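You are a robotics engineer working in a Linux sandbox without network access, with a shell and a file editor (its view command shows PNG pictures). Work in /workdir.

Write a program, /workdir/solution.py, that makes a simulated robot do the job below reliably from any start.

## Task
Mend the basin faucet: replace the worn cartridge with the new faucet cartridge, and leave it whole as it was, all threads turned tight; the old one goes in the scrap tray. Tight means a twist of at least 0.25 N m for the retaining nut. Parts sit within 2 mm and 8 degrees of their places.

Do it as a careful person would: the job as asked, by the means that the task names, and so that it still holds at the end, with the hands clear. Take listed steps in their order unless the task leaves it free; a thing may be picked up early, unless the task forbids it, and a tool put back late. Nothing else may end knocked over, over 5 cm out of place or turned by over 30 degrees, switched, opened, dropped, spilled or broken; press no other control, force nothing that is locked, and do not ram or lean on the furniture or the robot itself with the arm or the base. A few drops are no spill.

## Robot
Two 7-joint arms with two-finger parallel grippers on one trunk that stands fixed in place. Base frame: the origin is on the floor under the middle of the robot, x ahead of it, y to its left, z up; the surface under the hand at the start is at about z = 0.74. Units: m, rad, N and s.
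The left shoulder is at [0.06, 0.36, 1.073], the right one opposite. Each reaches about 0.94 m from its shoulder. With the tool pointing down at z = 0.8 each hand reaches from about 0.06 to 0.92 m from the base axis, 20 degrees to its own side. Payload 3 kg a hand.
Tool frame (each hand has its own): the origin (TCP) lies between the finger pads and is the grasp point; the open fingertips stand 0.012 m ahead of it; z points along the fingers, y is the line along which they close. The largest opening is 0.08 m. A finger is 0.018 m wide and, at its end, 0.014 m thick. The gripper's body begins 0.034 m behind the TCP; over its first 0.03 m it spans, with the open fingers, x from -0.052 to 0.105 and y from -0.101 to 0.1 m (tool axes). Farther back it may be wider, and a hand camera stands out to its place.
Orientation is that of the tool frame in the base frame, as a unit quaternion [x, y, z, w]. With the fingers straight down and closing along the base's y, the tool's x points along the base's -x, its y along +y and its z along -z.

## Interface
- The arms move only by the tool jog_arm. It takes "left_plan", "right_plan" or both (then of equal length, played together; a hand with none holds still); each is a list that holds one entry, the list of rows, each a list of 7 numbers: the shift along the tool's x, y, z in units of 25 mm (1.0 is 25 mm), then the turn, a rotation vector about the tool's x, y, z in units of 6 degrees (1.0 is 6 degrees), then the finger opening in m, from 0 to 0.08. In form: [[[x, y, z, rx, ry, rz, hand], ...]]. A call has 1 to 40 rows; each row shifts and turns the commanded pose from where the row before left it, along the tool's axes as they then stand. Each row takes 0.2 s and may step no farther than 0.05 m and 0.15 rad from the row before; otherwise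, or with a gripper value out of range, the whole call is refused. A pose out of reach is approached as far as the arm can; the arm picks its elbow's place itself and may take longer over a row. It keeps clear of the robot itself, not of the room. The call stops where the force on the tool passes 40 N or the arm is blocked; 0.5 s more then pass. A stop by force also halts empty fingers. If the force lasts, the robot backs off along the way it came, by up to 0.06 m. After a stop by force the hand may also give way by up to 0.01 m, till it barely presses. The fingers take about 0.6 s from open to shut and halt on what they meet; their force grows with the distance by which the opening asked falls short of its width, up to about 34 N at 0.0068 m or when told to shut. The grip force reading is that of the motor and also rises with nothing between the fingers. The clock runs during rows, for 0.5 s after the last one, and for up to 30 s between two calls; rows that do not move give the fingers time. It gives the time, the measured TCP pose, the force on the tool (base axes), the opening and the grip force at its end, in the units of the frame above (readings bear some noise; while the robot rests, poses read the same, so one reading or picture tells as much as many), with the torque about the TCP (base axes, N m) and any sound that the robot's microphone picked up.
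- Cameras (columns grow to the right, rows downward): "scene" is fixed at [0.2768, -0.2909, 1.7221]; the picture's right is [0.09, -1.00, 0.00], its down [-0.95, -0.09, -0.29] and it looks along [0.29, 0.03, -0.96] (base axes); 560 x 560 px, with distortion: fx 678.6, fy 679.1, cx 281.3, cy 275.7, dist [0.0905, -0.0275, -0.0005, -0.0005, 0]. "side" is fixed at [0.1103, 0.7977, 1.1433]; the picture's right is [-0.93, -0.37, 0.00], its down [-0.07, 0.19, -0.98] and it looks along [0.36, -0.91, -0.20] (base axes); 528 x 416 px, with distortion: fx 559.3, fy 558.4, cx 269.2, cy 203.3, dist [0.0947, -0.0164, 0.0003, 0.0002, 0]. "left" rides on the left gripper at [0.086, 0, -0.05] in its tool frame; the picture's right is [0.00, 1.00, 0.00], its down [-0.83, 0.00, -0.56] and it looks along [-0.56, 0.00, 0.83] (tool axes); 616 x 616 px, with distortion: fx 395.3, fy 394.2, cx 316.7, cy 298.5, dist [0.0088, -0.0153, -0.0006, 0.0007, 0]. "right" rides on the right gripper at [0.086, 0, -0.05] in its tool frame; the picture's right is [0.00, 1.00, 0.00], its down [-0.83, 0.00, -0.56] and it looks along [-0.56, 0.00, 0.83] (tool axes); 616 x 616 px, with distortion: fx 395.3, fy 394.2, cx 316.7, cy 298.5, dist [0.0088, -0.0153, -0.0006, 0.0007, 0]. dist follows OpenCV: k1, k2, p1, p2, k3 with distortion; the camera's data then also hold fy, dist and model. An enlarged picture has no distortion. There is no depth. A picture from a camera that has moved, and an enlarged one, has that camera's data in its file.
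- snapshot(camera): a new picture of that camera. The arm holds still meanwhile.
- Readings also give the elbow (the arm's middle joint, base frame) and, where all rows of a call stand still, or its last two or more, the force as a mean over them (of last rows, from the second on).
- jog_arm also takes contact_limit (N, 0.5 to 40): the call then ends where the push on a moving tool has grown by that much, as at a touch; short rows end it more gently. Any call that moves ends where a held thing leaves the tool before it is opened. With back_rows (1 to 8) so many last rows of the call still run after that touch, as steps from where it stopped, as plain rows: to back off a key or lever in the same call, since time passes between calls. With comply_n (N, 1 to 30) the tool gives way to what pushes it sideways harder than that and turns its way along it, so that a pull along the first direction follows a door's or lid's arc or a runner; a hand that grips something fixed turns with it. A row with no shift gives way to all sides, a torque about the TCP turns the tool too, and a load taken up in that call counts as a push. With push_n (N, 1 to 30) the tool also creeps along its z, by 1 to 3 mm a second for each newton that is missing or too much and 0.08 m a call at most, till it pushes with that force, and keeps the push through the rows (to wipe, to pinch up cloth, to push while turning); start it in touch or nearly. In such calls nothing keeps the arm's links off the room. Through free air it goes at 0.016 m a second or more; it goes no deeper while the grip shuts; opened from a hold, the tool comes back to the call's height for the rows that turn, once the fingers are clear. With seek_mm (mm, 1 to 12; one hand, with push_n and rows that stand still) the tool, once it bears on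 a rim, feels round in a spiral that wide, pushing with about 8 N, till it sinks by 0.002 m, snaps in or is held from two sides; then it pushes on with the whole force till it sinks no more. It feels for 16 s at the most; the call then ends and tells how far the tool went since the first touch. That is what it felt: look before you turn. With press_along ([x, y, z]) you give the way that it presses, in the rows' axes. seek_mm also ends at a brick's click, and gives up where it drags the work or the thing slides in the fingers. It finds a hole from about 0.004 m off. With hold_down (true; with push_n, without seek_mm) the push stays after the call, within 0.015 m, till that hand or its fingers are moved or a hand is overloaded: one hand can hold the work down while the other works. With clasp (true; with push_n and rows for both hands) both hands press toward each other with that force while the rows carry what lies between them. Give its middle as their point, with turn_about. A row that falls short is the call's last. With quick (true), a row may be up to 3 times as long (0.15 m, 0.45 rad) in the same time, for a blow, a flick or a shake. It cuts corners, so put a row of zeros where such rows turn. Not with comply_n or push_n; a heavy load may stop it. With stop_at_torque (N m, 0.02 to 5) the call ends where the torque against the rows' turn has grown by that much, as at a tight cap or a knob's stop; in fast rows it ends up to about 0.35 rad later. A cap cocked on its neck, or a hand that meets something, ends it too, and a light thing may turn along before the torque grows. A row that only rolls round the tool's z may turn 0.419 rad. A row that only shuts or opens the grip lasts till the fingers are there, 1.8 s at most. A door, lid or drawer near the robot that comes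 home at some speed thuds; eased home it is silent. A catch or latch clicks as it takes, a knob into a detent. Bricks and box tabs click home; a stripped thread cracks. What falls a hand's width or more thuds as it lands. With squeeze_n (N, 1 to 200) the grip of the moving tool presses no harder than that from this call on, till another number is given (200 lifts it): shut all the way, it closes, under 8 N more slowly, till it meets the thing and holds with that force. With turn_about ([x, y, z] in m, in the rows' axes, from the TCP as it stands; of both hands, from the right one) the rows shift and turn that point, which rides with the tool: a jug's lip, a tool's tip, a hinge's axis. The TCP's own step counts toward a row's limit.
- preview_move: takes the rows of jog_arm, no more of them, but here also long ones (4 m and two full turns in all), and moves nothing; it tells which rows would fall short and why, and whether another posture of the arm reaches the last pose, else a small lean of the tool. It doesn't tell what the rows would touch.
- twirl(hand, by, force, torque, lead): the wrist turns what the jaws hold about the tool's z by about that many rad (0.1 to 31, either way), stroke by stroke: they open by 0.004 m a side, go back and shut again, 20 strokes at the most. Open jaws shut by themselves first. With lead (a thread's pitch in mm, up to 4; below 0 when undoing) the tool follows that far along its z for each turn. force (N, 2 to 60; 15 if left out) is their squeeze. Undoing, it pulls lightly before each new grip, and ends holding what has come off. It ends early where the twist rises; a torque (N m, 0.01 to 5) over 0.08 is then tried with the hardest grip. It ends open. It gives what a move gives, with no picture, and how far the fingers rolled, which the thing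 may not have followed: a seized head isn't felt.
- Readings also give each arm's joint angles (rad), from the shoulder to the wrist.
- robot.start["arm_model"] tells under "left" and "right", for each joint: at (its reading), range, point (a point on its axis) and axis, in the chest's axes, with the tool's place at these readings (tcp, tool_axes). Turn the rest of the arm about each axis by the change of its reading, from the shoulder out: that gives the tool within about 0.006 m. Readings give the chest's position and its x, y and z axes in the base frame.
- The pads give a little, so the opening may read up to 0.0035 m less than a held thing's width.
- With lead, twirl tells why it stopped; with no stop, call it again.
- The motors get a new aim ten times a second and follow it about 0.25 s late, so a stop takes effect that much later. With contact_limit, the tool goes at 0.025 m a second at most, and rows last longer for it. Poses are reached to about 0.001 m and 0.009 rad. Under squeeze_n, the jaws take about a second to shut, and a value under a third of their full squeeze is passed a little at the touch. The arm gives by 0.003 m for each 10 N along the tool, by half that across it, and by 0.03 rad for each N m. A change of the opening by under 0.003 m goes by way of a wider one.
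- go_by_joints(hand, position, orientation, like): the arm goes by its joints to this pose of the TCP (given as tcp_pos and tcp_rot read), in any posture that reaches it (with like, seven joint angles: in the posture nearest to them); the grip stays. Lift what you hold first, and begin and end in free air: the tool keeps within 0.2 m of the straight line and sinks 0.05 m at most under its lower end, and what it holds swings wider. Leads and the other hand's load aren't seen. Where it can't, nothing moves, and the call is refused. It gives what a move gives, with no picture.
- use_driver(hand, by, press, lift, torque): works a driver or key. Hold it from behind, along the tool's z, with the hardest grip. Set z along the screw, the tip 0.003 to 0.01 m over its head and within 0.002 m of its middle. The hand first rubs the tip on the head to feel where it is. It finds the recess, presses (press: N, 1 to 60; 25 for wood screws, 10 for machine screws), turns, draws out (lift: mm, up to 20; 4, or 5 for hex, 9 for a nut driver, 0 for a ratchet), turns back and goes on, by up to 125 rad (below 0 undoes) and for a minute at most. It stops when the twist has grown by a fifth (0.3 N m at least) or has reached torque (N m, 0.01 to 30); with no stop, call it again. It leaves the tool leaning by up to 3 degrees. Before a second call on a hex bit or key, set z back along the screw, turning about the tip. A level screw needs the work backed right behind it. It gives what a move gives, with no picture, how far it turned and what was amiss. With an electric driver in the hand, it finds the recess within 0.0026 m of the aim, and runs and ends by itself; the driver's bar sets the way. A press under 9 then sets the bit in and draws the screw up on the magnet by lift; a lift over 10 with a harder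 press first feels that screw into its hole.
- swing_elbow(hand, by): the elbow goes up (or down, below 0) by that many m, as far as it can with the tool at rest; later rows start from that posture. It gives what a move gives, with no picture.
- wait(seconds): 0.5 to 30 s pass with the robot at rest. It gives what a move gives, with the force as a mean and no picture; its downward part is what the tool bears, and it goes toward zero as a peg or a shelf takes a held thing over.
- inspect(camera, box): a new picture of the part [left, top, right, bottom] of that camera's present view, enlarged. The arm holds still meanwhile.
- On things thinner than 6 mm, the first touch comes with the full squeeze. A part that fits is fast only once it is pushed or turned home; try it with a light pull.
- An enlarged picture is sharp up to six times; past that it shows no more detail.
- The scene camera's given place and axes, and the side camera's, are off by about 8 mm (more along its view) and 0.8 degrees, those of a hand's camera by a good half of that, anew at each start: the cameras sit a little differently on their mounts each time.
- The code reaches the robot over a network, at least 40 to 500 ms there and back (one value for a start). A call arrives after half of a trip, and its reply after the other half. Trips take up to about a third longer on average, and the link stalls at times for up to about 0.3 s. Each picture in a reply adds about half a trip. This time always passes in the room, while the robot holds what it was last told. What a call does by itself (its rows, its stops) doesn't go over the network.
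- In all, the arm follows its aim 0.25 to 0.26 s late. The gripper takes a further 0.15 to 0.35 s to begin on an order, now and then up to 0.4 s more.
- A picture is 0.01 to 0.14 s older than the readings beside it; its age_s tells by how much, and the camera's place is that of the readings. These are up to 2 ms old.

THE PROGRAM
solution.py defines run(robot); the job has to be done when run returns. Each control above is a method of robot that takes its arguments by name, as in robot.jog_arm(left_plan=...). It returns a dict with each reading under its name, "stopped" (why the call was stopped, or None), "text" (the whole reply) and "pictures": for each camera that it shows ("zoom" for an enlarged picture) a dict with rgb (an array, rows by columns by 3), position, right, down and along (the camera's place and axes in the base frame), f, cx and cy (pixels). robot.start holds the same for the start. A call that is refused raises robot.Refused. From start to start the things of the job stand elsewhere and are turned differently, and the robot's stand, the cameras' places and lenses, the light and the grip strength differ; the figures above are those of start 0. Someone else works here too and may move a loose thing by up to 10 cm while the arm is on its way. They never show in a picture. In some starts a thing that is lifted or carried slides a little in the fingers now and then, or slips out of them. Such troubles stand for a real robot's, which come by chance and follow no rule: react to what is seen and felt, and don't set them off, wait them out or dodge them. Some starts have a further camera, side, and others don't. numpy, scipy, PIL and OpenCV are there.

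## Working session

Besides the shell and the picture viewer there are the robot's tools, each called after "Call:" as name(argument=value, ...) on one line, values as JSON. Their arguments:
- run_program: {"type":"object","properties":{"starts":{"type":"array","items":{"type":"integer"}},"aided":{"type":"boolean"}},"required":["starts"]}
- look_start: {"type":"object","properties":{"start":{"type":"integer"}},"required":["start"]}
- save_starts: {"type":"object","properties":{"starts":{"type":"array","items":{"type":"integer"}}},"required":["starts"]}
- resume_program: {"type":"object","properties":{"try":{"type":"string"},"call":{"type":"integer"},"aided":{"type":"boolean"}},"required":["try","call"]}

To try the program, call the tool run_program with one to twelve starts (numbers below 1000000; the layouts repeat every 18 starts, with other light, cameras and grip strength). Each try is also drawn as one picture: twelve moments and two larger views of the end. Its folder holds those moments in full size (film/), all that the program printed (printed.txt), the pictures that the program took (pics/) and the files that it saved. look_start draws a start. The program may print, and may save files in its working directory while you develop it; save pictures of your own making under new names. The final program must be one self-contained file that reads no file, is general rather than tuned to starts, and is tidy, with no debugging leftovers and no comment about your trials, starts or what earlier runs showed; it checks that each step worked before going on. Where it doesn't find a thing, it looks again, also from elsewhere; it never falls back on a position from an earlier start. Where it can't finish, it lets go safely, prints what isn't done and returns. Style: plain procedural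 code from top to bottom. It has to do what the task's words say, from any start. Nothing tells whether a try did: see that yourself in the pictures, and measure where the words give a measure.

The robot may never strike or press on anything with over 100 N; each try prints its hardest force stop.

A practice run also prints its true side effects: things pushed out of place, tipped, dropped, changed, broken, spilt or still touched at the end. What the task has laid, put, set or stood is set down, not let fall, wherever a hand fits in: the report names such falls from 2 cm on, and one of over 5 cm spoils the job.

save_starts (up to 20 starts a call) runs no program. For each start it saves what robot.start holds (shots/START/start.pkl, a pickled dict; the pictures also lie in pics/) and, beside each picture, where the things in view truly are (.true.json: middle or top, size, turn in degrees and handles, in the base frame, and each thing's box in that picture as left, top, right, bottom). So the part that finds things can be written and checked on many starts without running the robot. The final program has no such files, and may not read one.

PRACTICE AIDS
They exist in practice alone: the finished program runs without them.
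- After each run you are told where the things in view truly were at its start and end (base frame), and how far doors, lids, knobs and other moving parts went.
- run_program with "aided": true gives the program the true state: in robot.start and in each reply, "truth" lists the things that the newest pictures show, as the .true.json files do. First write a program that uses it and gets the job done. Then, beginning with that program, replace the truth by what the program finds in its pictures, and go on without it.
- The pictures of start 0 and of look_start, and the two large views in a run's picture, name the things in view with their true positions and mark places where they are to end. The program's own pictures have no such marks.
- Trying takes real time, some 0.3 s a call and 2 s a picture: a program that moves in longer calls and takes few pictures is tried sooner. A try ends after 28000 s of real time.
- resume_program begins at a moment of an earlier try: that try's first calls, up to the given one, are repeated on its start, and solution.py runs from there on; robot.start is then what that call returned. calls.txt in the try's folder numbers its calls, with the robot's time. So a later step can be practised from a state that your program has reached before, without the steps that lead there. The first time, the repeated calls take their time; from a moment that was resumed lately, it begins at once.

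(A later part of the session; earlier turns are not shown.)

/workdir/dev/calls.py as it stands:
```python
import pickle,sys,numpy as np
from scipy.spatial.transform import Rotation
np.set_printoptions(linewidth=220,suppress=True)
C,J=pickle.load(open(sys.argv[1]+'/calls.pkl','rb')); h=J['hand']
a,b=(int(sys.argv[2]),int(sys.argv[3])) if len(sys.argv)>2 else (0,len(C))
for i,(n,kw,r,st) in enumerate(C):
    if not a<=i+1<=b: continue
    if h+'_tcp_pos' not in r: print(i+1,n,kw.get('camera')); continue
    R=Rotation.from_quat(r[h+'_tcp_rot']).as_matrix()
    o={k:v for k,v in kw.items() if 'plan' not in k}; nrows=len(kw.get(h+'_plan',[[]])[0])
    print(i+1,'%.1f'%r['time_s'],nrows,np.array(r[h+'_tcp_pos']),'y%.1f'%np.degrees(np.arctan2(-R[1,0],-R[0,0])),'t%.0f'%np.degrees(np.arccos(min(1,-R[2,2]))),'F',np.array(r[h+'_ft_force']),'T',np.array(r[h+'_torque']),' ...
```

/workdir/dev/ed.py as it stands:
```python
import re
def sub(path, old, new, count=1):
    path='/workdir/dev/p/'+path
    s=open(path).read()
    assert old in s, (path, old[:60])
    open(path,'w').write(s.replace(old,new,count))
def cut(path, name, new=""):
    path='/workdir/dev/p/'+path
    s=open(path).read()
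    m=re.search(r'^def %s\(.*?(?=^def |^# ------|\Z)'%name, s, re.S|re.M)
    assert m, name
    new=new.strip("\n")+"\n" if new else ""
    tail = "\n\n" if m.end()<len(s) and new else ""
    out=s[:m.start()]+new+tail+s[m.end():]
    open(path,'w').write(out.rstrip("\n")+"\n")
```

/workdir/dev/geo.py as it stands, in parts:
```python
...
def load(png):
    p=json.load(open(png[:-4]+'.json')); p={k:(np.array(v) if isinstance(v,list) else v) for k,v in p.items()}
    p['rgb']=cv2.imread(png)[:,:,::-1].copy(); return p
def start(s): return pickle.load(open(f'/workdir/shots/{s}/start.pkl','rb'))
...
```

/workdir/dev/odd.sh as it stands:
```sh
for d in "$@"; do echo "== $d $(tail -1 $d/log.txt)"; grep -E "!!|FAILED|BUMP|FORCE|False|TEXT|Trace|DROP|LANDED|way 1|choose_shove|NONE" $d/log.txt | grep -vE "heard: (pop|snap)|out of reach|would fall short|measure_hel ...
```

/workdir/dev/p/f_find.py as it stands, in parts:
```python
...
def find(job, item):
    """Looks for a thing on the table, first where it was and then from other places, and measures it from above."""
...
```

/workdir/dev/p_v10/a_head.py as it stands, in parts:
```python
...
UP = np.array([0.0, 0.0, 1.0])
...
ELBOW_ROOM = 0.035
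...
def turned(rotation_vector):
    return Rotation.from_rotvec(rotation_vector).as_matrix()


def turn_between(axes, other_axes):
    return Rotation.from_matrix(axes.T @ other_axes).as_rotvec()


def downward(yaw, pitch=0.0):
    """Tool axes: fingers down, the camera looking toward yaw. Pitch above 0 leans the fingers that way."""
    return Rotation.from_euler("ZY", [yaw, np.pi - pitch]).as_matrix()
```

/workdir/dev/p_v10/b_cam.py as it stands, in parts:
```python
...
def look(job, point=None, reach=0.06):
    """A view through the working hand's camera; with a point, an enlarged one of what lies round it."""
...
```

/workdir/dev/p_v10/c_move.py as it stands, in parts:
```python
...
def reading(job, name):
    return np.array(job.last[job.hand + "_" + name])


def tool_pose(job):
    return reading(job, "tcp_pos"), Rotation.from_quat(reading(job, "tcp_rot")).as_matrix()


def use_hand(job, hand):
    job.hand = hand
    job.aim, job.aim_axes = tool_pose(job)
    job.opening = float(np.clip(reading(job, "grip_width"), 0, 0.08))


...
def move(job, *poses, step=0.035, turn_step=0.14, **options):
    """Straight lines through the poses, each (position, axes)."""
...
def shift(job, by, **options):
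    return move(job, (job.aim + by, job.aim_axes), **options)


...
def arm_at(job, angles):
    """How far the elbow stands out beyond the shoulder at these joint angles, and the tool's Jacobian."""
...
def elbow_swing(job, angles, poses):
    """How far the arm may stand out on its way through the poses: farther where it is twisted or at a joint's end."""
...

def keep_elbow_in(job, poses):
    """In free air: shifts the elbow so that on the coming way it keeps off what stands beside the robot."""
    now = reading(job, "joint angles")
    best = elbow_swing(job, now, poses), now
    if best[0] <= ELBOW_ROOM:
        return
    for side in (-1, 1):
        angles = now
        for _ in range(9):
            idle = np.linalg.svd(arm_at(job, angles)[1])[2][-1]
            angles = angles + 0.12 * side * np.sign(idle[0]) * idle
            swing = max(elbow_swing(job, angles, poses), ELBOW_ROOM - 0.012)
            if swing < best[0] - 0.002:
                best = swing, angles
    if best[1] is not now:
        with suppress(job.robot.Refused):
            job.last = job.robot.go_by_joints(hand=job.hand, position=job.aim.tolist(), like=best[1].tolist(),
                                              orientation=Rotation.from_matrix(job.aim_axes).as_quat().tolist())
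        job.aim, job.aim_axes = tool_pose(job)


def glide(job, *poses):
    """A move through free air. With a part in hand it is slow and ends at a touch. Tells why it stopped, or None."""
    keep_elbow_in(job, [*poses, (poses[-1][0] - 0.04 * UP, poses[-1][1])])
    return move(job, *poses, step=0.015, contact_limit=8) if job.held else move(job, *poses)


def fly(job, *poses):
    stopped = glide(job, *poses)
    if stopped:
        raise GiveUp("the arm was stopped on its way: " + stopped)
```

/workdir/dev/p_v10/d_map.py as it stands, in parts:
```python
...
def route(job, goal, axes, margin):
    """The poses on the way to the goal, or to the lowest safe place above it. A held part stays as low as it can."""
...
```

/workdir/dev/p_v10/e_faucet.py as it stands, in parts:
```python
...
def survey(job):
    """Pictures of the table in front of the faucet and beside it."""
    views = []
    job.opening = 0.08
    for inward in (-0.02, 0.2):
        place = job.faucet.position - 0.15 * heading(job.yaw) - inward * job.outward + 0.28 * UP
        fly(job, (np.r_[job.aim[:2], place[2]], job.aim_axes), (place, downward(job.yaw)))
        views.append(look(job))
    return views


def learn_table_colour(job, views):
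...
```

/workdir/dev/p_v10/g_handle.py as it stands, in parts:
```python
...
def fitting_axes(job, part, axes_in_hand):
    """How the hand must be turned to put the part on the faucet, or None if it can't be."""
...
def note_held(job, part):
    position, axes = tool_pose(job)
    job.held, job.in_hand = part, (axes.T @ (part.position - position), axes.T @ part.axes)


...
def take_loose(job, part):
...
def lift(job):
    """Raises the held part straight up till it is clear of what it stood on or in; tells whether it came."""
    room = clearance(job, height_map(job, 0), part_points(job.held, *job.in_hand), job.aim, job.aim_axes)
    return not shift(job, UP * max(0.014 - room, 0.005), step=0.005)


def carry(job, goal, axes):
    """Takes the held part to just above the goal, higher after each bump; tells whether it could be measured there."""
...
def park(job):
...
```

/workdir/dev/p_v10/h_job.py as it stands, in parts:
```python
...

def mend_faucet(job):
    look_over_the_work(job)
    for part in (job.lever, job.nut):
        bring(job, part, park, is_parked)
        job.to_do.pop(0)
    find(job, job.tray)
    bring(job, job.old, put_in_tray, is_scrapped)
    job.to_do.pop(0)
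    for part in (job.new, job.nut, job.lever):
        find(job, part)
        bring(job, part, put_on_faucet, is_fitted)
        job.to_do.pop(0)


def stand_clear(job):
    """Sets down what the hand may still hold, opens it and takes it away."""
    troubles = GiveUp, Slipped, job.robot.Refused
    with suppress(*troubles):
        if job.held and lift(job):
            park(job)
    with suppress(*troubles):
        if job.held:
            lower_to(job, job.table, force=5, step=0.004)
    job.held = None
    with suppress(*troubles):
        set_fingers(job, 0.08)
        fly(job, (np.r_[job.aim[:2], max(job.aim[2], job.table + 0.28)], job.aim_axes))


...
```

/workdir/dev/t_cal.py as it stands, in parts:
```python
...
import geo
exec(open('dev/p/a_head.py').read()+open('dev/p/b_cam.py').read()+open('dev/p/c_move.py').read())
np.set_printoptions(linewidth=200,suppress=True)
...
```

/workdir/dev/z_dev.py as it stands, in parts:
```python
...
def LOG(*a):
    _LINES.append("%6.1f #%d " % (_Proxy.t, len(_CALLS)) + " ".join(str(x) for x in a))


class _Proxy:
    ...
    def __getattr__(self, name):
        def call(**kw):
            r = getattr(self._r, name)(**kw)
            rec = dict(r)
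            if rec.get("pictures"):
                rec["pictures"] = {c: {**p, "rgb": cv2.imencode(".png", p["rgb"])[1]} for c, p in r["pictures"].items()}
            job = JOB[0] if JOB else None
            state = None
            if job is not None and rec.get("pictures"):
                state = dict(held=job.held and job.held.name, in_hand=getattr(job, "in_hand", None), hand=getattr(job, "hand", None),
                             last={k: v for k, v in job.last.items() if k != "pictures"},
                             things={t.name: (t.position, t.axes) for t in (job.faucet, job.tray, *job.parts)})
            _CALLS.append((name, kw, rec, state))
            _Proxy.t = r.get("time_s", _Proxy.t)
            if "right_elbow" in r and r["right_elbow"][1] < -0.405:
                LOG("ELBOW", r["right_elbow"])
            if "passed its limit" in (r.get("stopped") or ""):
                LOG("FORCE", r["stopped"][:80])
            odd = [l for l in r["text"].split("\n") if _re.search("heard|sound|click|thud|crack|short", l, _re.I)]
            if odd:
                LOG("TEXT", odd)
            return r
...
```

View /tmp/m.png

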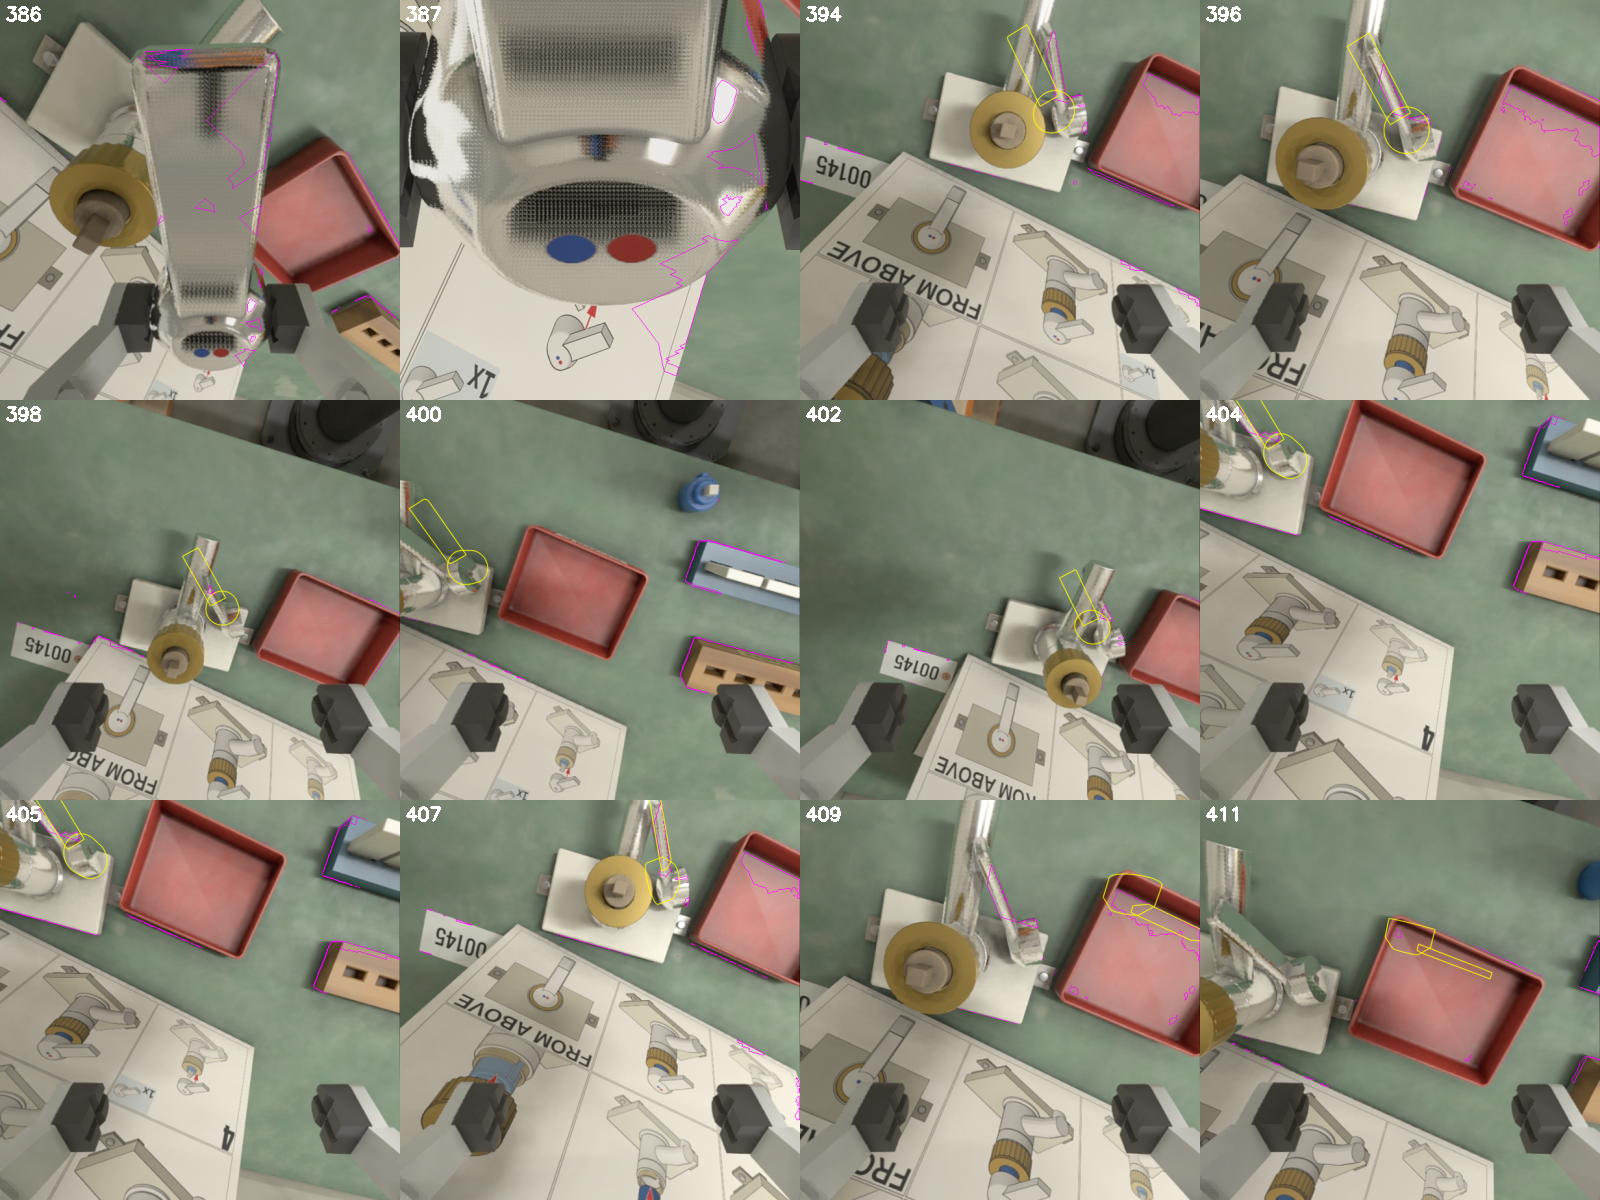

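```bash
cd /workdir && python - <<'E'
exec(open('dev/ed.py').read())
cut('c_move.py','keep_elbow_in','''
def take_posture(job, position, axes, angles):
    """Goes by the joints to a pose, in the posture nearest to these joint angles."""
    with suppress(job.robot.Refused):
        job.last = job.robot.go_by_joints(hand=job.hand, position=position.tolist(), like=angles.tolist(),
                                          orientation=Rotation.from_matrix(axes).as_quat().tolist())
    job.aim, job.aim_axes = tool_pose(job)


def keep_elbow_in(job, poses):
    """In free air: shifts the elbow so that on the coming way it keeps off what stands beside the robot.

    Gives how far it may still stand out.
    """
    now = reading(job, "joint angles")
    best = elbow_swing(job, now, poses), now
    for side in (-1, 1) if best[0] > ELBOW_ROOM else ():
        angles = now
        for _ in range(9):
            idle = np.linalg.svd(arm_at(job, angles)[1])[2][-1]
            angles = angles + 0.12 * side * np.sign(idle[0]) * idle
            swing = max(elbow_swing(job, angles, poses), ELBOW_ROOM - 0.012)
            if swing < best[0] - 0.002:
                best = swing, angles
    if best[1] is not now:
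        take_posture(job, job.aim, job.aim_axes, best[1])
    return best[0]
''')
cut('c_move.py','glide','''
def glide(job, *poses):
    """A move through free air. With a part in hand it is slow and ends at a touch. Tells why it stopped, or None.

    Where no place of the elbow suits the whole way, it is shifted again in the middle of the longest leg.
    """
    options = {"step": 0.015, "contact_limit": 8} if job.held else {}
    below = poses[-1][0] - 0.04 * UP, poses[-1][1]
    if keep_elbow_in(job, [*poses, below]) > 1.5 * ELBOW_ROOM:
        stops = [(job.aim, job.aim_axes), *poses]
        leg = np.linalg.norm(np.diff([position[:2] for position, _ in stops], axis=0), axis=1).argmax()
        (start, start_axes), (end, end_axes) = stops[leg:leg + 2]
        middle = (start + end) / 2, start_axes @ turned(turn_between(start_axes, end_axes) / 2)
        stopped = move(job, *poses[:leg], middle, **options)
        if stopped:
            return stopped
        poses = poses[leg:]
        keep_elbow_in(job, [*poses, below])
    return move(job, *poses, **options)
''')
cut('d_map.py','travel','''
def untwist(job):
    """If the wrist has gone over to its other side, takes the hand up and back to the posture of the survey."""
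    forearm_roll, wrist_bend = reading(job, "joint angles")[4:6]
    if abs(forearm_roll) > np.pi / 2 and wrist_bend < 0:
        shift(job, UP * (job.easy_posture[0][2] - job.aim[2]))
        take_posture(job, *job.easy_posture)


def travel(job, goal, axes):
    """Takes the empty hand to the goal or just above it; tells whether it got there. After a bump it turns back."""
    untwist(job)
    for margin in (0.012, 0.05):
        before = job.aim_axes
        if not glide(job, *route(job, goal, axes, margin)):
            return True
        shift(job, 0.015 * UP, step=0.003, contact_limit=12)
        move(job, (job.aim + 0.015 * UP, before), turn_step=0.07, contact_limit=8)
    return False
''')
sub('e_faucet.py','''        views.append(look(job))
    return views
''','''        views.append(look(job))
    job.easy_posture = *tool_pose(job), reading(job, "joint angles")
    return views
''')
sub('h_job.py','''    troubles = GiveUp, Slipped, job.robot.Refused
    with''','''    with''')
sub('h_job.py','def stand_clear(job):','def stand_clear(job, troubles):')
sub('h_job.py','''    try:
        mend_faucet(job)
    except (GiveUp, Slipped, robot.Refused) as why:''','''    troubles = GiveUp, Slipped, robot.Refused, ValueError, cv2.error
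    try:
        mend_faucet(job)
    except troubles as why:''')
sub('h_job.py','    stand_clear(job)\n','    stand_clear(job, troubles)\n')
E
sh dev/mk.sh; python --version; cat dev/mkres.py; grep -n "RESUME\|resume" -r dev/*.py dev/*.sh | head; sed -n 1,5p runs/059_start366/calls.txt; sed -n 194,198p runs/059_start366/calls.txt | cut -c1-120
```

```text
Python 3.13.15
"""usage: mkres.py runs/X call code.py [extra.py] : solution.py that restores the job as it was at that call and runs code's mend_faucet"""
import sys,pickle,base64,zlib,glob,numpy as np
run,call,code=sys.argv[1],int(sys.argv[2]),sys.argv[3]
C,J=pickle.load(open(run+'/calls.pkl','rb'))
st=[c[3] for c in C[:call+1] if c[3]][-1]
S=pickle.load(open('shots/0/start.pkl','rb'))
keep={k:J[k] for k in ('mount','table','hand','top','yaw','neutral','corner','outward','table_tint','edge_distance','heights')}
blob=base64.b64encode(zlib.compress(pickle.dumps((keep,st['things'],{'arm_model':S['arm_model']})))).decode()
src=''.join(open(f).read() for f in sorted(glob.glob('dev/p/[a-y]_*.py')))+'\n\n'+''.join(open(f).read() for f in sys.argv[4:])+open(code).read()+'''
import base64,zlib,pickle
_mend=mend_faucet
def mend_faucet(job):
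    keep,things,start=pickle.loads(zlib.decompress(base64.b64decode("%s")))
    vars(job).update(keep); job.robot.start={**start,**job.robot.start}
    for t in (job.faucet,job.tray,*job.parts): t.position,t.axes=things[t.name]
    job.failed_grips,job.tried_places,job.fittings,job.fast=[],[],0,False
    use_hand(job,job.hand)
    _mend(job)
'''%blob+open('dev/z_dev.py').read()
open('solution.py','w').write(src)
1 0.4 s inspect
2 2.2 s go_by_joints
3 5.3 s jog_arm
4 7.9 s jog_arm
5 9.5 s jog_arm
194 429.5 s snapshot
195 431.1 s jog_arm
196 444.1 s jog_arm
197 445.7 s jog_arm
198 446.0 s snapshot
```

```bash
cd /workdir && sed -i 's/job.failed_grips,job.tried_places,job.fittings,job.fast=\[\],\[\],0,False/job.failed_grips,job.failed_shoves,job.tried_places,job.fittings,job.fast=[],[],[],0,False/' dev/mkres.py && cat > /tmp/r1.py <<'E'
def mend_faucet(job):
    note_held(job, job.new); job.opening = 0.001
    axes = fitting_axes(job, job.new, job.in_hand[1])
    k = keep_elbow_in
    def kk(job, poses):
        r = k(job, poses); print("swing %.3f" % r, reading(job, "joint angles"), reading(job, "elbow")); return r
    globals()["keep_elbow_in"] = kk
    print(carry(job, job.faucet.position + UP * job.new.seat - axes @ job.in_hand[0], axes), reading(job, "joint angles"), reading(job, "elbow"))
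    job.held = None
def stand_clear(job, t): pass
E
python dev/mkres.py runs/059_start366 195 /tmp/r1.py; python dev/calls.py runs/058_start358 20 26 j | cut -c1-220
```

```text
20 38.2 12 [ 0.4896 -0.3391  1.0195] y-0.3 t0 F [ 1.2  0.3 -0.1] T [0.04 0.03 0.  ] w 0.0797 E [ 0.05 -0.35  1.4 ] [-0.06 -0.29  0.1   2.53  0.04  0.9   0.03]  
21 snapshot right
22 41.5 10 [ 0.4913 -0.1188  1.0196] y-0.3 t0 F [ 0.4  0.7 -0.6] T [ 0.04  0.   -0.01] w 0.0797 E [ 0.1  -0.33  1.39] [ 0.13 -0.1   0.38  2.33  0.04  0.91  0.48]  
23 snapshot right
24 52.3 14 [ 0.6891 -0.1374  0.9233] y-4.5 t20 F [-0.3  0.5 -1.1] T [-0.02  0.01 -0.02] w 0.0797 E [ 0.33 -0.31  1.25] [ 0.12  0.74  0.26  1.33 -0.04  1.4   0.43]  
25 snapshot right
26 snapshot right
```

Call:
resume_program(try="059_start366", call=195, aided=true)

```text
start 366: the program ran to its end; ended at 447 s after 3 calls; force stops 0; side effects: tap cartridge is still touched; picture: runs/060_start366/film.png
truly, at the start (base frame, m): faucet cartridge middle [0.405, -0.22, 0.773], turned 171.0 degrees; retaining nut middle [0.54, -0.32, 0.839], turned -90.0 degrees; faucet lever middle [0.509, -0.32, 0.88], turned -90.0 degrees; worn cartridge middle [0.538, -0.32, 0.843], turned -90.0 degrees; scrap tray top [0.575, -0.13, 0.744], turned -87.0 degrees; number zero tile middle [0.425, 0.017, 0.789], turned -90.0 degrees; number three tile middle [0.425, 0.058, 0.789], turned -90.0 degrees; number nine tile middle [0.425, 0.099, 0.789], turned -90.0 degrees; scrap tray middle [0.575, -0.13, 0.757], turned -87.0 degrees; number one tile middle [0.425, 0.14, 0.789], turned -90.0 degrees; oak number board middle [0.55, 0.14, 0.757], turned -90.0 degrees; number six tile middle [0.425, 0.181, 0.789], turned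 -90.0 degrees; tile holder middle [0.425, 0.14, 0.754], turned -90.0 degrees; number zero tile middle [0.425, 0.222, 0.789], turned -90.0 degrees; leaflet middle [0.781, -0.284, 0.873], turned -94.0 degrees; number eight tile middle [0.425, 0.263, 0.789], turned -90.0 degrees
truly, at the end (base frame, m): faucet cartridge middle [0.538, -0.32, 0.898], turned -90.0 degrees; retaining nut middle [0.477, -0.183, 0.752], turned -114.0 degrees; faucet lever middle [0.409, -0.45, 0.756], turned -64.0 degrees; worn cartridge middle [0.574, -0.129, 0.777], turned -94.0 degrees; scrap tray top [0.575, -0.13, 0.744], turned -87.0 degrees; leaflet middle [0.781, -0.284, 0.873], turned -94.0 degrees; scrap tray middle [0.575, -0.13, 0.757], turned -87.0 degrees; number six tile middle [0.425, 0.181, 0.789], turned -90.0 degrees; number one tile middle [0.425, 0.14, 0.789], turned -90.0 degrees; number zero tile middle [0.425, 0.222, 0.789], turned -90.0 degrees; number zero tile middle [0.425, 0.017, 0.789], turned -90.0 degrees; number nine tile middle [0.425, 0.099, 0.789], turned -90.0 degrees; number eight tile middle [0.425, 0.263, 0.789], turned -90.0 degrees; number three tile middle [0.425, 0.058, 0.789], turned -90.0 degrees; tile holder middle [0.425, 0.14, 0.754], turned -90.0 degrees
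swing 0.023 [-1.216 -0.63   1.847  2.695  1.23   0.648  1.258] [ 0.0637 -0.1421  1.3131]
True [-1.58  -0.269  1.681  2.435  0.408  0.719 -0.213] [ 0.1419 -0.2674  1.3748]
```

```bash
cd /workdir && python - <<'E'
import re
s=open('dev/z_dev.py').read()
s=s.replace('''            r = getattr(self._r, name)(**kw)
''','''            try:
                r = getattr(self._r, name)(**kw)
            except self.Refused as e:
                LOG("REFUSED", name, str(e)[:150])
                raise
''')
open('dev/z_dev.py','w').write(s)
E
sed -i 's/"!!|FAILED/"!!|REFUSED|FAILED/' dev/odd.sh
cat > /tmp/t.py <<'E'
import glob,pickle
exec(''.join(open(f).read() for f in sorted(glob.glob('dev/p/[a-y]_*.py'))))
np.set_printoptions(linewidth=200,suppress=True,precision=3)
C,J=pickle.load(open('runs/059_start366/calls.pkl','rb'))
S=pickle.load(open('shots/0/start.pkl','rb'))
job=SimpleNamespace(hand='right',last=C[194][2],robot=SimpleNamespace(start=S))
use_hand(job,'right')
p,a=job.aim,job.aim_axes; poses=[]
for row in np.array(C[195][1]['right_plan'][0]):
    p=p+a@row[:3]*.025; a=a@turned(row[3:6]*np.radians(6)); poses.append((p,a))
print(len(poses),poses[-1][0], C[194][2]['chest position'], S['chest position'])
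poses.append((p-0.04*UP,a))
now=reading(job,'joint angles')
print(elbow_swing(job,now,poses))
for side in (-1,1):
    angles=now
    for _ in range(9):
        idle = np.linalg.svd(arm_at(job, angles)[1])[2][-1]
        angles = angles + 0.12 * side * np.sign(idle[0]) * idle
        print(side,angles,round(elbow_swing(job,angles,poses),3))
E
python /tmp/t.py; python dev/calls.py runs/059_start366 183 195 j | cut -c1-200
```

```text
33 [ 0.539 -0.319  0.915] [0.0001, 0.0001, 1.073] [0.0, 0.0, 1.073]
0.09078154359888983
-1 [-1.575 -0.238  2.123  2.765  0.699  0.317  1.603] 0.114
-1 [-1.636 -0.21   2.17   2.773  0.63   0.297  1.652] 0.108
-1 [-1.701 -0.187  2.221  2.78   0.563  0.281  1.699] 0.105
-1 [-1.769 -0.167  2.276  2.786  0.499  0.268  1.744] 0.104
-1 [-1.842 -0.15   2.334  2.791  0.44   0.258  1.787] 0.104
-1 [-1.917 -0.137  2.397  2.795  0.385  0.25   1.826] 0.104
-1 [-1.994 -0.126  2.462  2.799  0.334  0.243  1.863] 0.104
-1 [-2.073 -0.116  2.531  2.802  0.287  0.239  1.896] 0.105
-1 [-2.154 -0.109  2.601  2.804  0.244  0.235  1.927] 0.106
1 [-1.461 -0.304  2.035  2.747  0.841  0.367  1.503] 0.099
1 [-1.408 -0.342  1.995  2.738  0.912  0.396  1.454] 0.076
1 [-1.358 -0.385  1.958  2.728  0.983  0.431  1.406] 0.094
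1 [-1.313 -0.435  1.923  2.719  1.053  0.473  1.36 ] 0.041
1 [-1.271 -0.49   1.891  2.709  1.119  0.52   1.318] -0.009
1 [-1.234 -0.551  1.862  2.701  1.183  0.573  1.28 ] -0.028
1 [-1.2   -0.618  1.836  2.693  1.243  0.632  1.247] -0.052
1 [-1.17  -0.689  1.813  2.686  1.298  0.695  1.219] -0.076
1 [-1.143 -0.764  1.792  2.681  1.349  0.762  1.196] -0.102
183 414.0 10 [ 0.467  -0.2252  0.9238] y-4.1 t20 F [0.1 0.2 0.1] T [-0.03 -0.04  0.02] w 0.08 E [ 0.15 -0.33  1.39] [0.1  0.06 0.17 2.37 0.12 1.05 0.27]  
184 snapshot right
185 snapshot right
186 inspect right
187 preview_move None
188 418.9 0 [ 0.4681 -0.225   0.9236] y-4.1 t20 F [ 0.2  0.3 -0.2] T [-0.01 -0.01  0.  ] w 0.08 E [ 0.16 -0.35  1.38] [-0.51  0.08  0.78  2.37  0.07  1.05  0.31] {'hand': 'right', 'position': [0.46788
189 423.8 21 [ 0.4054 -0.2206  0.8391] y-98.4 t0 F [1.3 0.2 0.3] T [ 0.01  0.01 -0.01] w 0.0309 E [ 0.12 -0.27  1.38] [-1.3  -0.17  1.8   2.79  0.5   0.35  1.75]  
190 snapshot right
191 425.3 1 [ 0.4041 -0.2215  0.8391] y-98.4 t0 F [-1.1  0.4  0.6] T [-0.03 -0.03  0.  ] w 0.0309 E [ 0.12 -0.27  1.38] [-1.27 -0.18  1.78  2.79  0.53  0.36  1.73]  
192 427.9 9 [ 0.4044 -0.2205  0.8047] y-98.4 t0 F [-0.1  0.8 -0.2] T [-0.02 -0.07  0.03] w 0.0309 E [ 0.13 -0.22  1.36] [-1.63 -0.32  2.21  2.73  0.88  0.33  1.47] {'contact_limit': 5} 
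193 429.2 1 [ 0.4044 -0.2205  0.8045] y-98.4 t0 F [-0.1  0.8 -0.3] T [-0.01  0.01 -0.03] w 0.0083 E [ 0.13 -0.22  1.36] [-1.63 -0.32  2.22  2.73  0.88  0.33  1.47]  
194 snapshot right
195 431.1 3 [ 0.4041 -0.221   0.8178] y-98.4 t0 F [ 1.  -0.3 -1.2] T [-0.01  0.04 -0.02] w 0.0083 E [ 0.13 -0.24  1.37] [-1.52 -0.27  2.08  2.76  0.77  0.34  1.55]  
```

```bash
cd /workdir && python - <<'E'
exec(open('dev/ed.py').read())
sub('c_move.py','''        take_posture(job, job.aim, job.aim_axes, best[1])
    return best[0]
''','''        take_posture(job, job.aim, job.aim_axes, best[1])
    return elbow_swing(job, reading(job, "joint angles"), poses)
''')
E
cat > /tmp/r1.py <<'E'
def mend_faucet(job):
    note_held(job, job.new); job.opening = 0.001
    axes = fitting_axes(job, job.new, job.in_hand[1])
    k, tp, n = keep_elbow_in, take_posture, []
    def kk(job, poses):
        r = k(job, poses); print("swing %.3f" % r, reading(job, "joint angles"), reading(job, "elbow")); return r
    def tt(job, p, a, angles):
        if n: return tp(job, p, a, angles)
        n.append(1)
    globals()["keep_elbow_in"] = kk; globals()["take_posture"] = tt
    here = job.aim, job.aim_axes
    print(carry(job, job.faucet.position + UP * job.new.seat - axes @ job.in_hand[0], axes), reading(job, "joint angles"), reading(job, "elbow"))
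    job.held = None
def stand_clear(job, t): pass
E
python dev/mkres.py runs/059_start366 195 /tmp/r1.py; grep -i -c refus runs/059_start366/calls.txt; grep -il refus runs/05*/calls.txt | head; ls runs/059_start366
```

```text
0
calls.pkl
calls.txt
film
film.png
log.txt
pics
printed.txt
solution.py
```

Call:
resume_program(try="059_start366", call=195, aided=true)

```text
start 366: the program ran to its end; ended at 452 s after 7 calls; force stops 0; side effects: tap cartridge is still touched; picture: runs/061_start366/film.png
truly, at the start (base frame, m): faucet cartridge middle [0.405, -0.22, 0.773], turned 171.0 degrees; retaining nut middle [0.54, -0.32, 0.839], turned -90.0 degrees; faucet lever middle [0.509, -0.32, 0.88], turned -90.0 degrees; worn cartridge middle [0.538, -0.32, 0.843], turned -90.0 degrees; scrap tray top [0.575, -0.13, 0.744], turned -87.0 degrees; number zero tile middle [0.425, 0.017, 0.789], turned -90.0 degrees; number three tile middle [0.425, 0.058, 0.789], turned -90.0 degrees; number nine tile middle [0.425, 0.099, 0.789], turned -90.0 degrees; scrap tray middle [0.575, -0.13, 0.757], turned -87.0 degrees; number one tile middle [0.425, 0.14, 0.789], turned -90.0 degrees; oak number board middle [0.55, 0.14, 0.757], turned -90.0 degrees; number six tile middle [0.425, 0.181, 0.789], turned -90.0 degrees; tile holder middle [0.425, 0.14, 0.754], turned -90.0 degrees; number zero tile middle [0.425, 0.222, 0.789], turned -90.0 degrees; leaflet middle [0.781, -0.284, 0.873], turned -94.0 degrees; number eight tile middle [0.425, 0.263, 0.789], turned -90.0 degrees
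truly, at the end (base frame, m): faucet cartridge middle [0.538, -0.32, 0.902], turned -90.0 degrees; retaining nut middle [0.477, -0.183, 0.752], turned -114.0 degrees; faucet lever middle [0.409, -0.45, 0.756], turned -64.0 degrees; worn cartridge middle [0.574, -0.129, 0.777], turned -94.0 degrees; scrap tray top [0.575, -0.13, 0.744], turned -87.0 degrees; leaflet middle [0.781, -0.284, 0.873], turned -94.0 degrees; scrap tray middle [0.575, -0.13, 0.757], turned -87.0 degrees; number six tile middle [0.425, 0.181, 0.789], turned -90.0 degrees; number one tile middle [0.425, 0.14, 0.789], turned -90.0 degrees; number zero tile middle [0.425, 0.222, 0.789], turned -90.0 degrees; number nine tile middle [0.425, 0.099, 0.789], turned -90.0 degrees; number zero tile middle [0.425, 0.017, 0.789], turned -90.0 degrees; number eight tile middle [0.425, 0.263, 0.789], turned -90.0 degrees; number three tile middle [0.425, 0.058, 0.789], turned -90.0 degrees; tile holder middle [0.425, 0.14, 0.754], turned -90.0 degrees
swing 0.148 [-1.518 -0.271  2.079  2.756  0.77   0.342  1.553] [ 0.1249 -0.2318  1.3678]
swing 0.119 [-2.196  0.192  2.37   2.613 -0.229  0.677  1.105] [ 0.1046 -0.3945  1.3932]
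swing 0.099 [-2.101  0.115  2.231  2.536 -0.157  0.681  0.625] [ 0.1229 -0.3801  1.3927]
True [-2.035 -0.031  2.121  2.447  0.038  0.677  0.052] [ 0.1467 -0.3408  1.385 ]
```

```bash
cd /workdir && cat > /tmp/r1.py <<'E'
def mend_faucet(job):
    job.easy_posture = np.array([0.4913, -0.1188, 1.0196]), downward(0), np.array([0.13, -0.1, 0.38, 2.33, 0.04, 0.91, 0.48])
    job.lever.position = np.array([0.478, -0.125, 0.74]); job.lever.axes = job.faucet.axes
    find(job, job.lever)
    print(take_loose(job, job.lever)); lift(job); park(job)
E
python dev/mkres.py runs/058_start358 77 /tmp/r1.py
```

```text
(no output)
```

Call:
resume_program(try="058_start358", call=77, aided=true)

```text
start 358: the program ran to its end; ended at 235 s after 37 calls; force stops 0; side effects: none; picture: runs/062_start358/film.png
truly, at the start (base frame, m): faucet cartridge middle [0.468, -0.193, 0.773], turned 168.0 degrees; retaining nut middle [0.64, -0.32, 0.839], turned -90.0 degrees; faucet lever middle [0.609, -0.32, 0.88], turned -90.0 degrees; worn cartridge middle [0.638, -0.32, 0.843], turned -90.0 degrees; scrap tray top [0.623, -0.132, 0.744], turned -89.0 degrees; number zero tile middle [0.525, 0.017, 0.789], turned -90.0 degrees; number three tile middle [0.525, 0.058, 0.789], turned -90.0 degrees; number nine tile middle [0.525, 0.099, 0.789], turned -90.0 degrees; number one tile middle [0.525, 0.14, 0.789], turned -90.0 degrees; number six tile middle [0.525, 0.181, 0.789], turned -90.0 degrees; tile holder middle [0.525, 0.14, 0.754], turned -90.0 degrees; number zero tile middle [0.525, 0.222, 0.789], turned -90.0 degrees; oak number board middle [0.65, 0.14, 0.757], turned -90.0 degrees; scrap tray middle [0.623, -0.132, 0.757], turned -89.0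 degrees; measuring jug middle [0.22, -0.773, 1.02], turned 180.0 degrees; number eight tile middle [0.525, 0.263, 0.789], turned -90.0 degrees
truly, at the end (base frame, m): faucet cartridge middle [0.468, -0.193, 0.773], turned 168.0 degrees; retaining nut middle [0.64, -0.32, 0.839], turned -90.0 degrees; faucet lever middle [0.556, -0.445, 0.756], turned -24.0 degrees; worn cartridge middle [0.638, -0.32, 0.843], turned -90.0 degrees; scrap tray top [0.623, -0.132, 0.744], turned -89.0 degrees; leaflet middle [0.818, -0.422, 0.873], turned -91.0 degrees; scrap tray middle [0.623, -0.132, 0.757], turned -89.0 degrees; number six tile middle [0.525, 0.181, 0.789], turned -90.0 degrees; number one tile middle [0.525, 0.14, 0.789], turned -90.0 degrees; number zero tile middle [0.525, 0.222, 0.789], turned -90.0 degrees; number nine tile middle [0.525, 0.099, 0.789], turned -90.0 degrees; number eight tile middle [0.525, 0.263, 0.789], turned -90.0 degrees; number three tile middle [0.525, 0.058, 0.789], turned -90.0 degrees; number zero tile middle [0.525, 0.017, 0.789], turned -90.0 degrees; tile holder middle [0.525, 0.14, 0.754], turned -90.0 degrees
True
```

```bash
cd /workdir && cat runs/062_start358/log.txt | cut -c1-160; python dev/calls.py runs/062_start358 1 6 j | cut -c1-200
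```

```text
 158.5 #1 TEXT ['right hand out of reach, approached as far as the arm can: row 5 (row 5: joint 5, 6 at its end (1 is at the shoulder); short by 0.021 m and 0.0
 178.7 #16 find lever at [ 113.  -175.2   -0.4] y-24 t0 ERR [ 0.  -0.7 -0.9] y-0.9 truetilt 0
 178.7 #17 choose_grip yaw 5 pitch 0 way 0 cost 0.11
 183.5 #21 check_place True lever at [ 113.3 -175.3   -0.4] y-25 t0 ERR [-0.3 -0.5 -0.9] y-1.0 truetilt 0
 192.3 #26 check_place True lever at [ 113.4 -175.7   -0.4] y-25 t0 ERR [-0.3 -0.1 -0.9] y-1.0 truetilt 0
 194.4 #28 choose_set_down [0.071 0.097 0.014] yaw 96 pitch 0
 222.5 #32 measure_held False lever at [71.  96.5 36.6] y66 t0 ERR [-0.1  0.4  0.1] y-0.3 truetilt 1 inhand [-0.6  0.  13.6]
 235.1 #37 END
1 158.5 8 [ 0.4426 -0.1065  0.9409] y-24.4 t34 F [ 0.3 -1.2 -0.2] T [-0.02 -0.02 -0.02] w 0.0798 E [ 0.09 -0.16  1.33] [ 1.75  0.52 -0.97  2.1   2.84 -0.57 -1.6 ]  
2 163.5 0 [ 0.4914 -0.119   1.0201] y0.1 t0 F [0.1 0.1 0.2] T [-0.04  0.03  0.01] w 0.0798 E [ 0.1  -0.33  1.4 ] [ 0.2  -0.1   0.3   2.33  0.04  0.91  0.48] {'hand': 'right', 'position': [0.4913, -0.1
3 166.7 12 [ 0.5352 -0.1501  0.9229] y-24.3 t20 F [ 0.3 -0.2  0.1] T [ 0.01 -0.03  0.  ] w 0.0798 E [ 0.21 -0.33  1.36] [0.07 0.26 0.28 2.12 0.2  1.04 0.65]  
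4 snapshot right
5 snapshot right
6 inspect right
```

```bash
cd /workdir && cp -r dev/p dev/p_v11 && cat dev/p/[a-y]_*.py > solution.py && cat > dev/unused.py <<'E'
import ast,re,sys,builtins
src=open('/workdir/solution.py').read(); t=ast.parse(src)
names=[]
for n in t.body:
    if isinstance(n,(ast.FunctionDef,ast.ClassDef)): names.append(n.name)
    elif isinstance(n,ast.Assign): names+=[x.id for x in ast.walk(n.targets[0]) if isinstance(x,ast.Name)]
    elif isinstance(n,(ast.Import,ast.ImportFrom)): names+=[a.asname or a.name for a in n.names]
loads={x.id for x in ast.walk(t) if isinstance(x,ast.Name) and isinstance(x.ctx,ast.Load)}
print('unused',[n for n in names if n not in loads])
for f in t.body:
    if isinstance(f,ast.FunctionDef):
        st={x.id for x in ast.walk(f) if isinstance(x,ast.Name) and isinstance(x.ctx,ast.Store)}|{a.arg for a in ast.walk(f) if isinstance(a,ast.arg)}|{x.name for x in ast.walk(f) if isinstance(x,(ast.FunctionDef,ast.ExceptHandler)) and x is not f}
        ld={x.id for x in ast.walk(f) if isinstance(x,ast.Name) and isinstance(x.ctx,ast.Load)}
        if st-ld-{'_',None}: print(f.name,'unused locals',st-ld-{'_',None})
        u=ld-st-set(names)-set(dir(builtins))
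        if u: print(f.name,'UNDEFINED',u)
print('long',[(i+1,len(l)) for i,l in enumerate(src.split('\n')) if len(l)>124], len(src.split('\n')))
E
python dev/unused.py; grep -n -i -E "truth|open\(|pickle|debug|trial|TODO" solution.py | head; cp solution.py dev/locked_063.py; md5sum solution.py
```

```text
unused []
long [(368, 126), (856, 125), (908, 125), (992, 127), (1205, 128), (1236, 128)] 1944
f1648fb37a698be78a6aa5e3c1463107  solution.py
```

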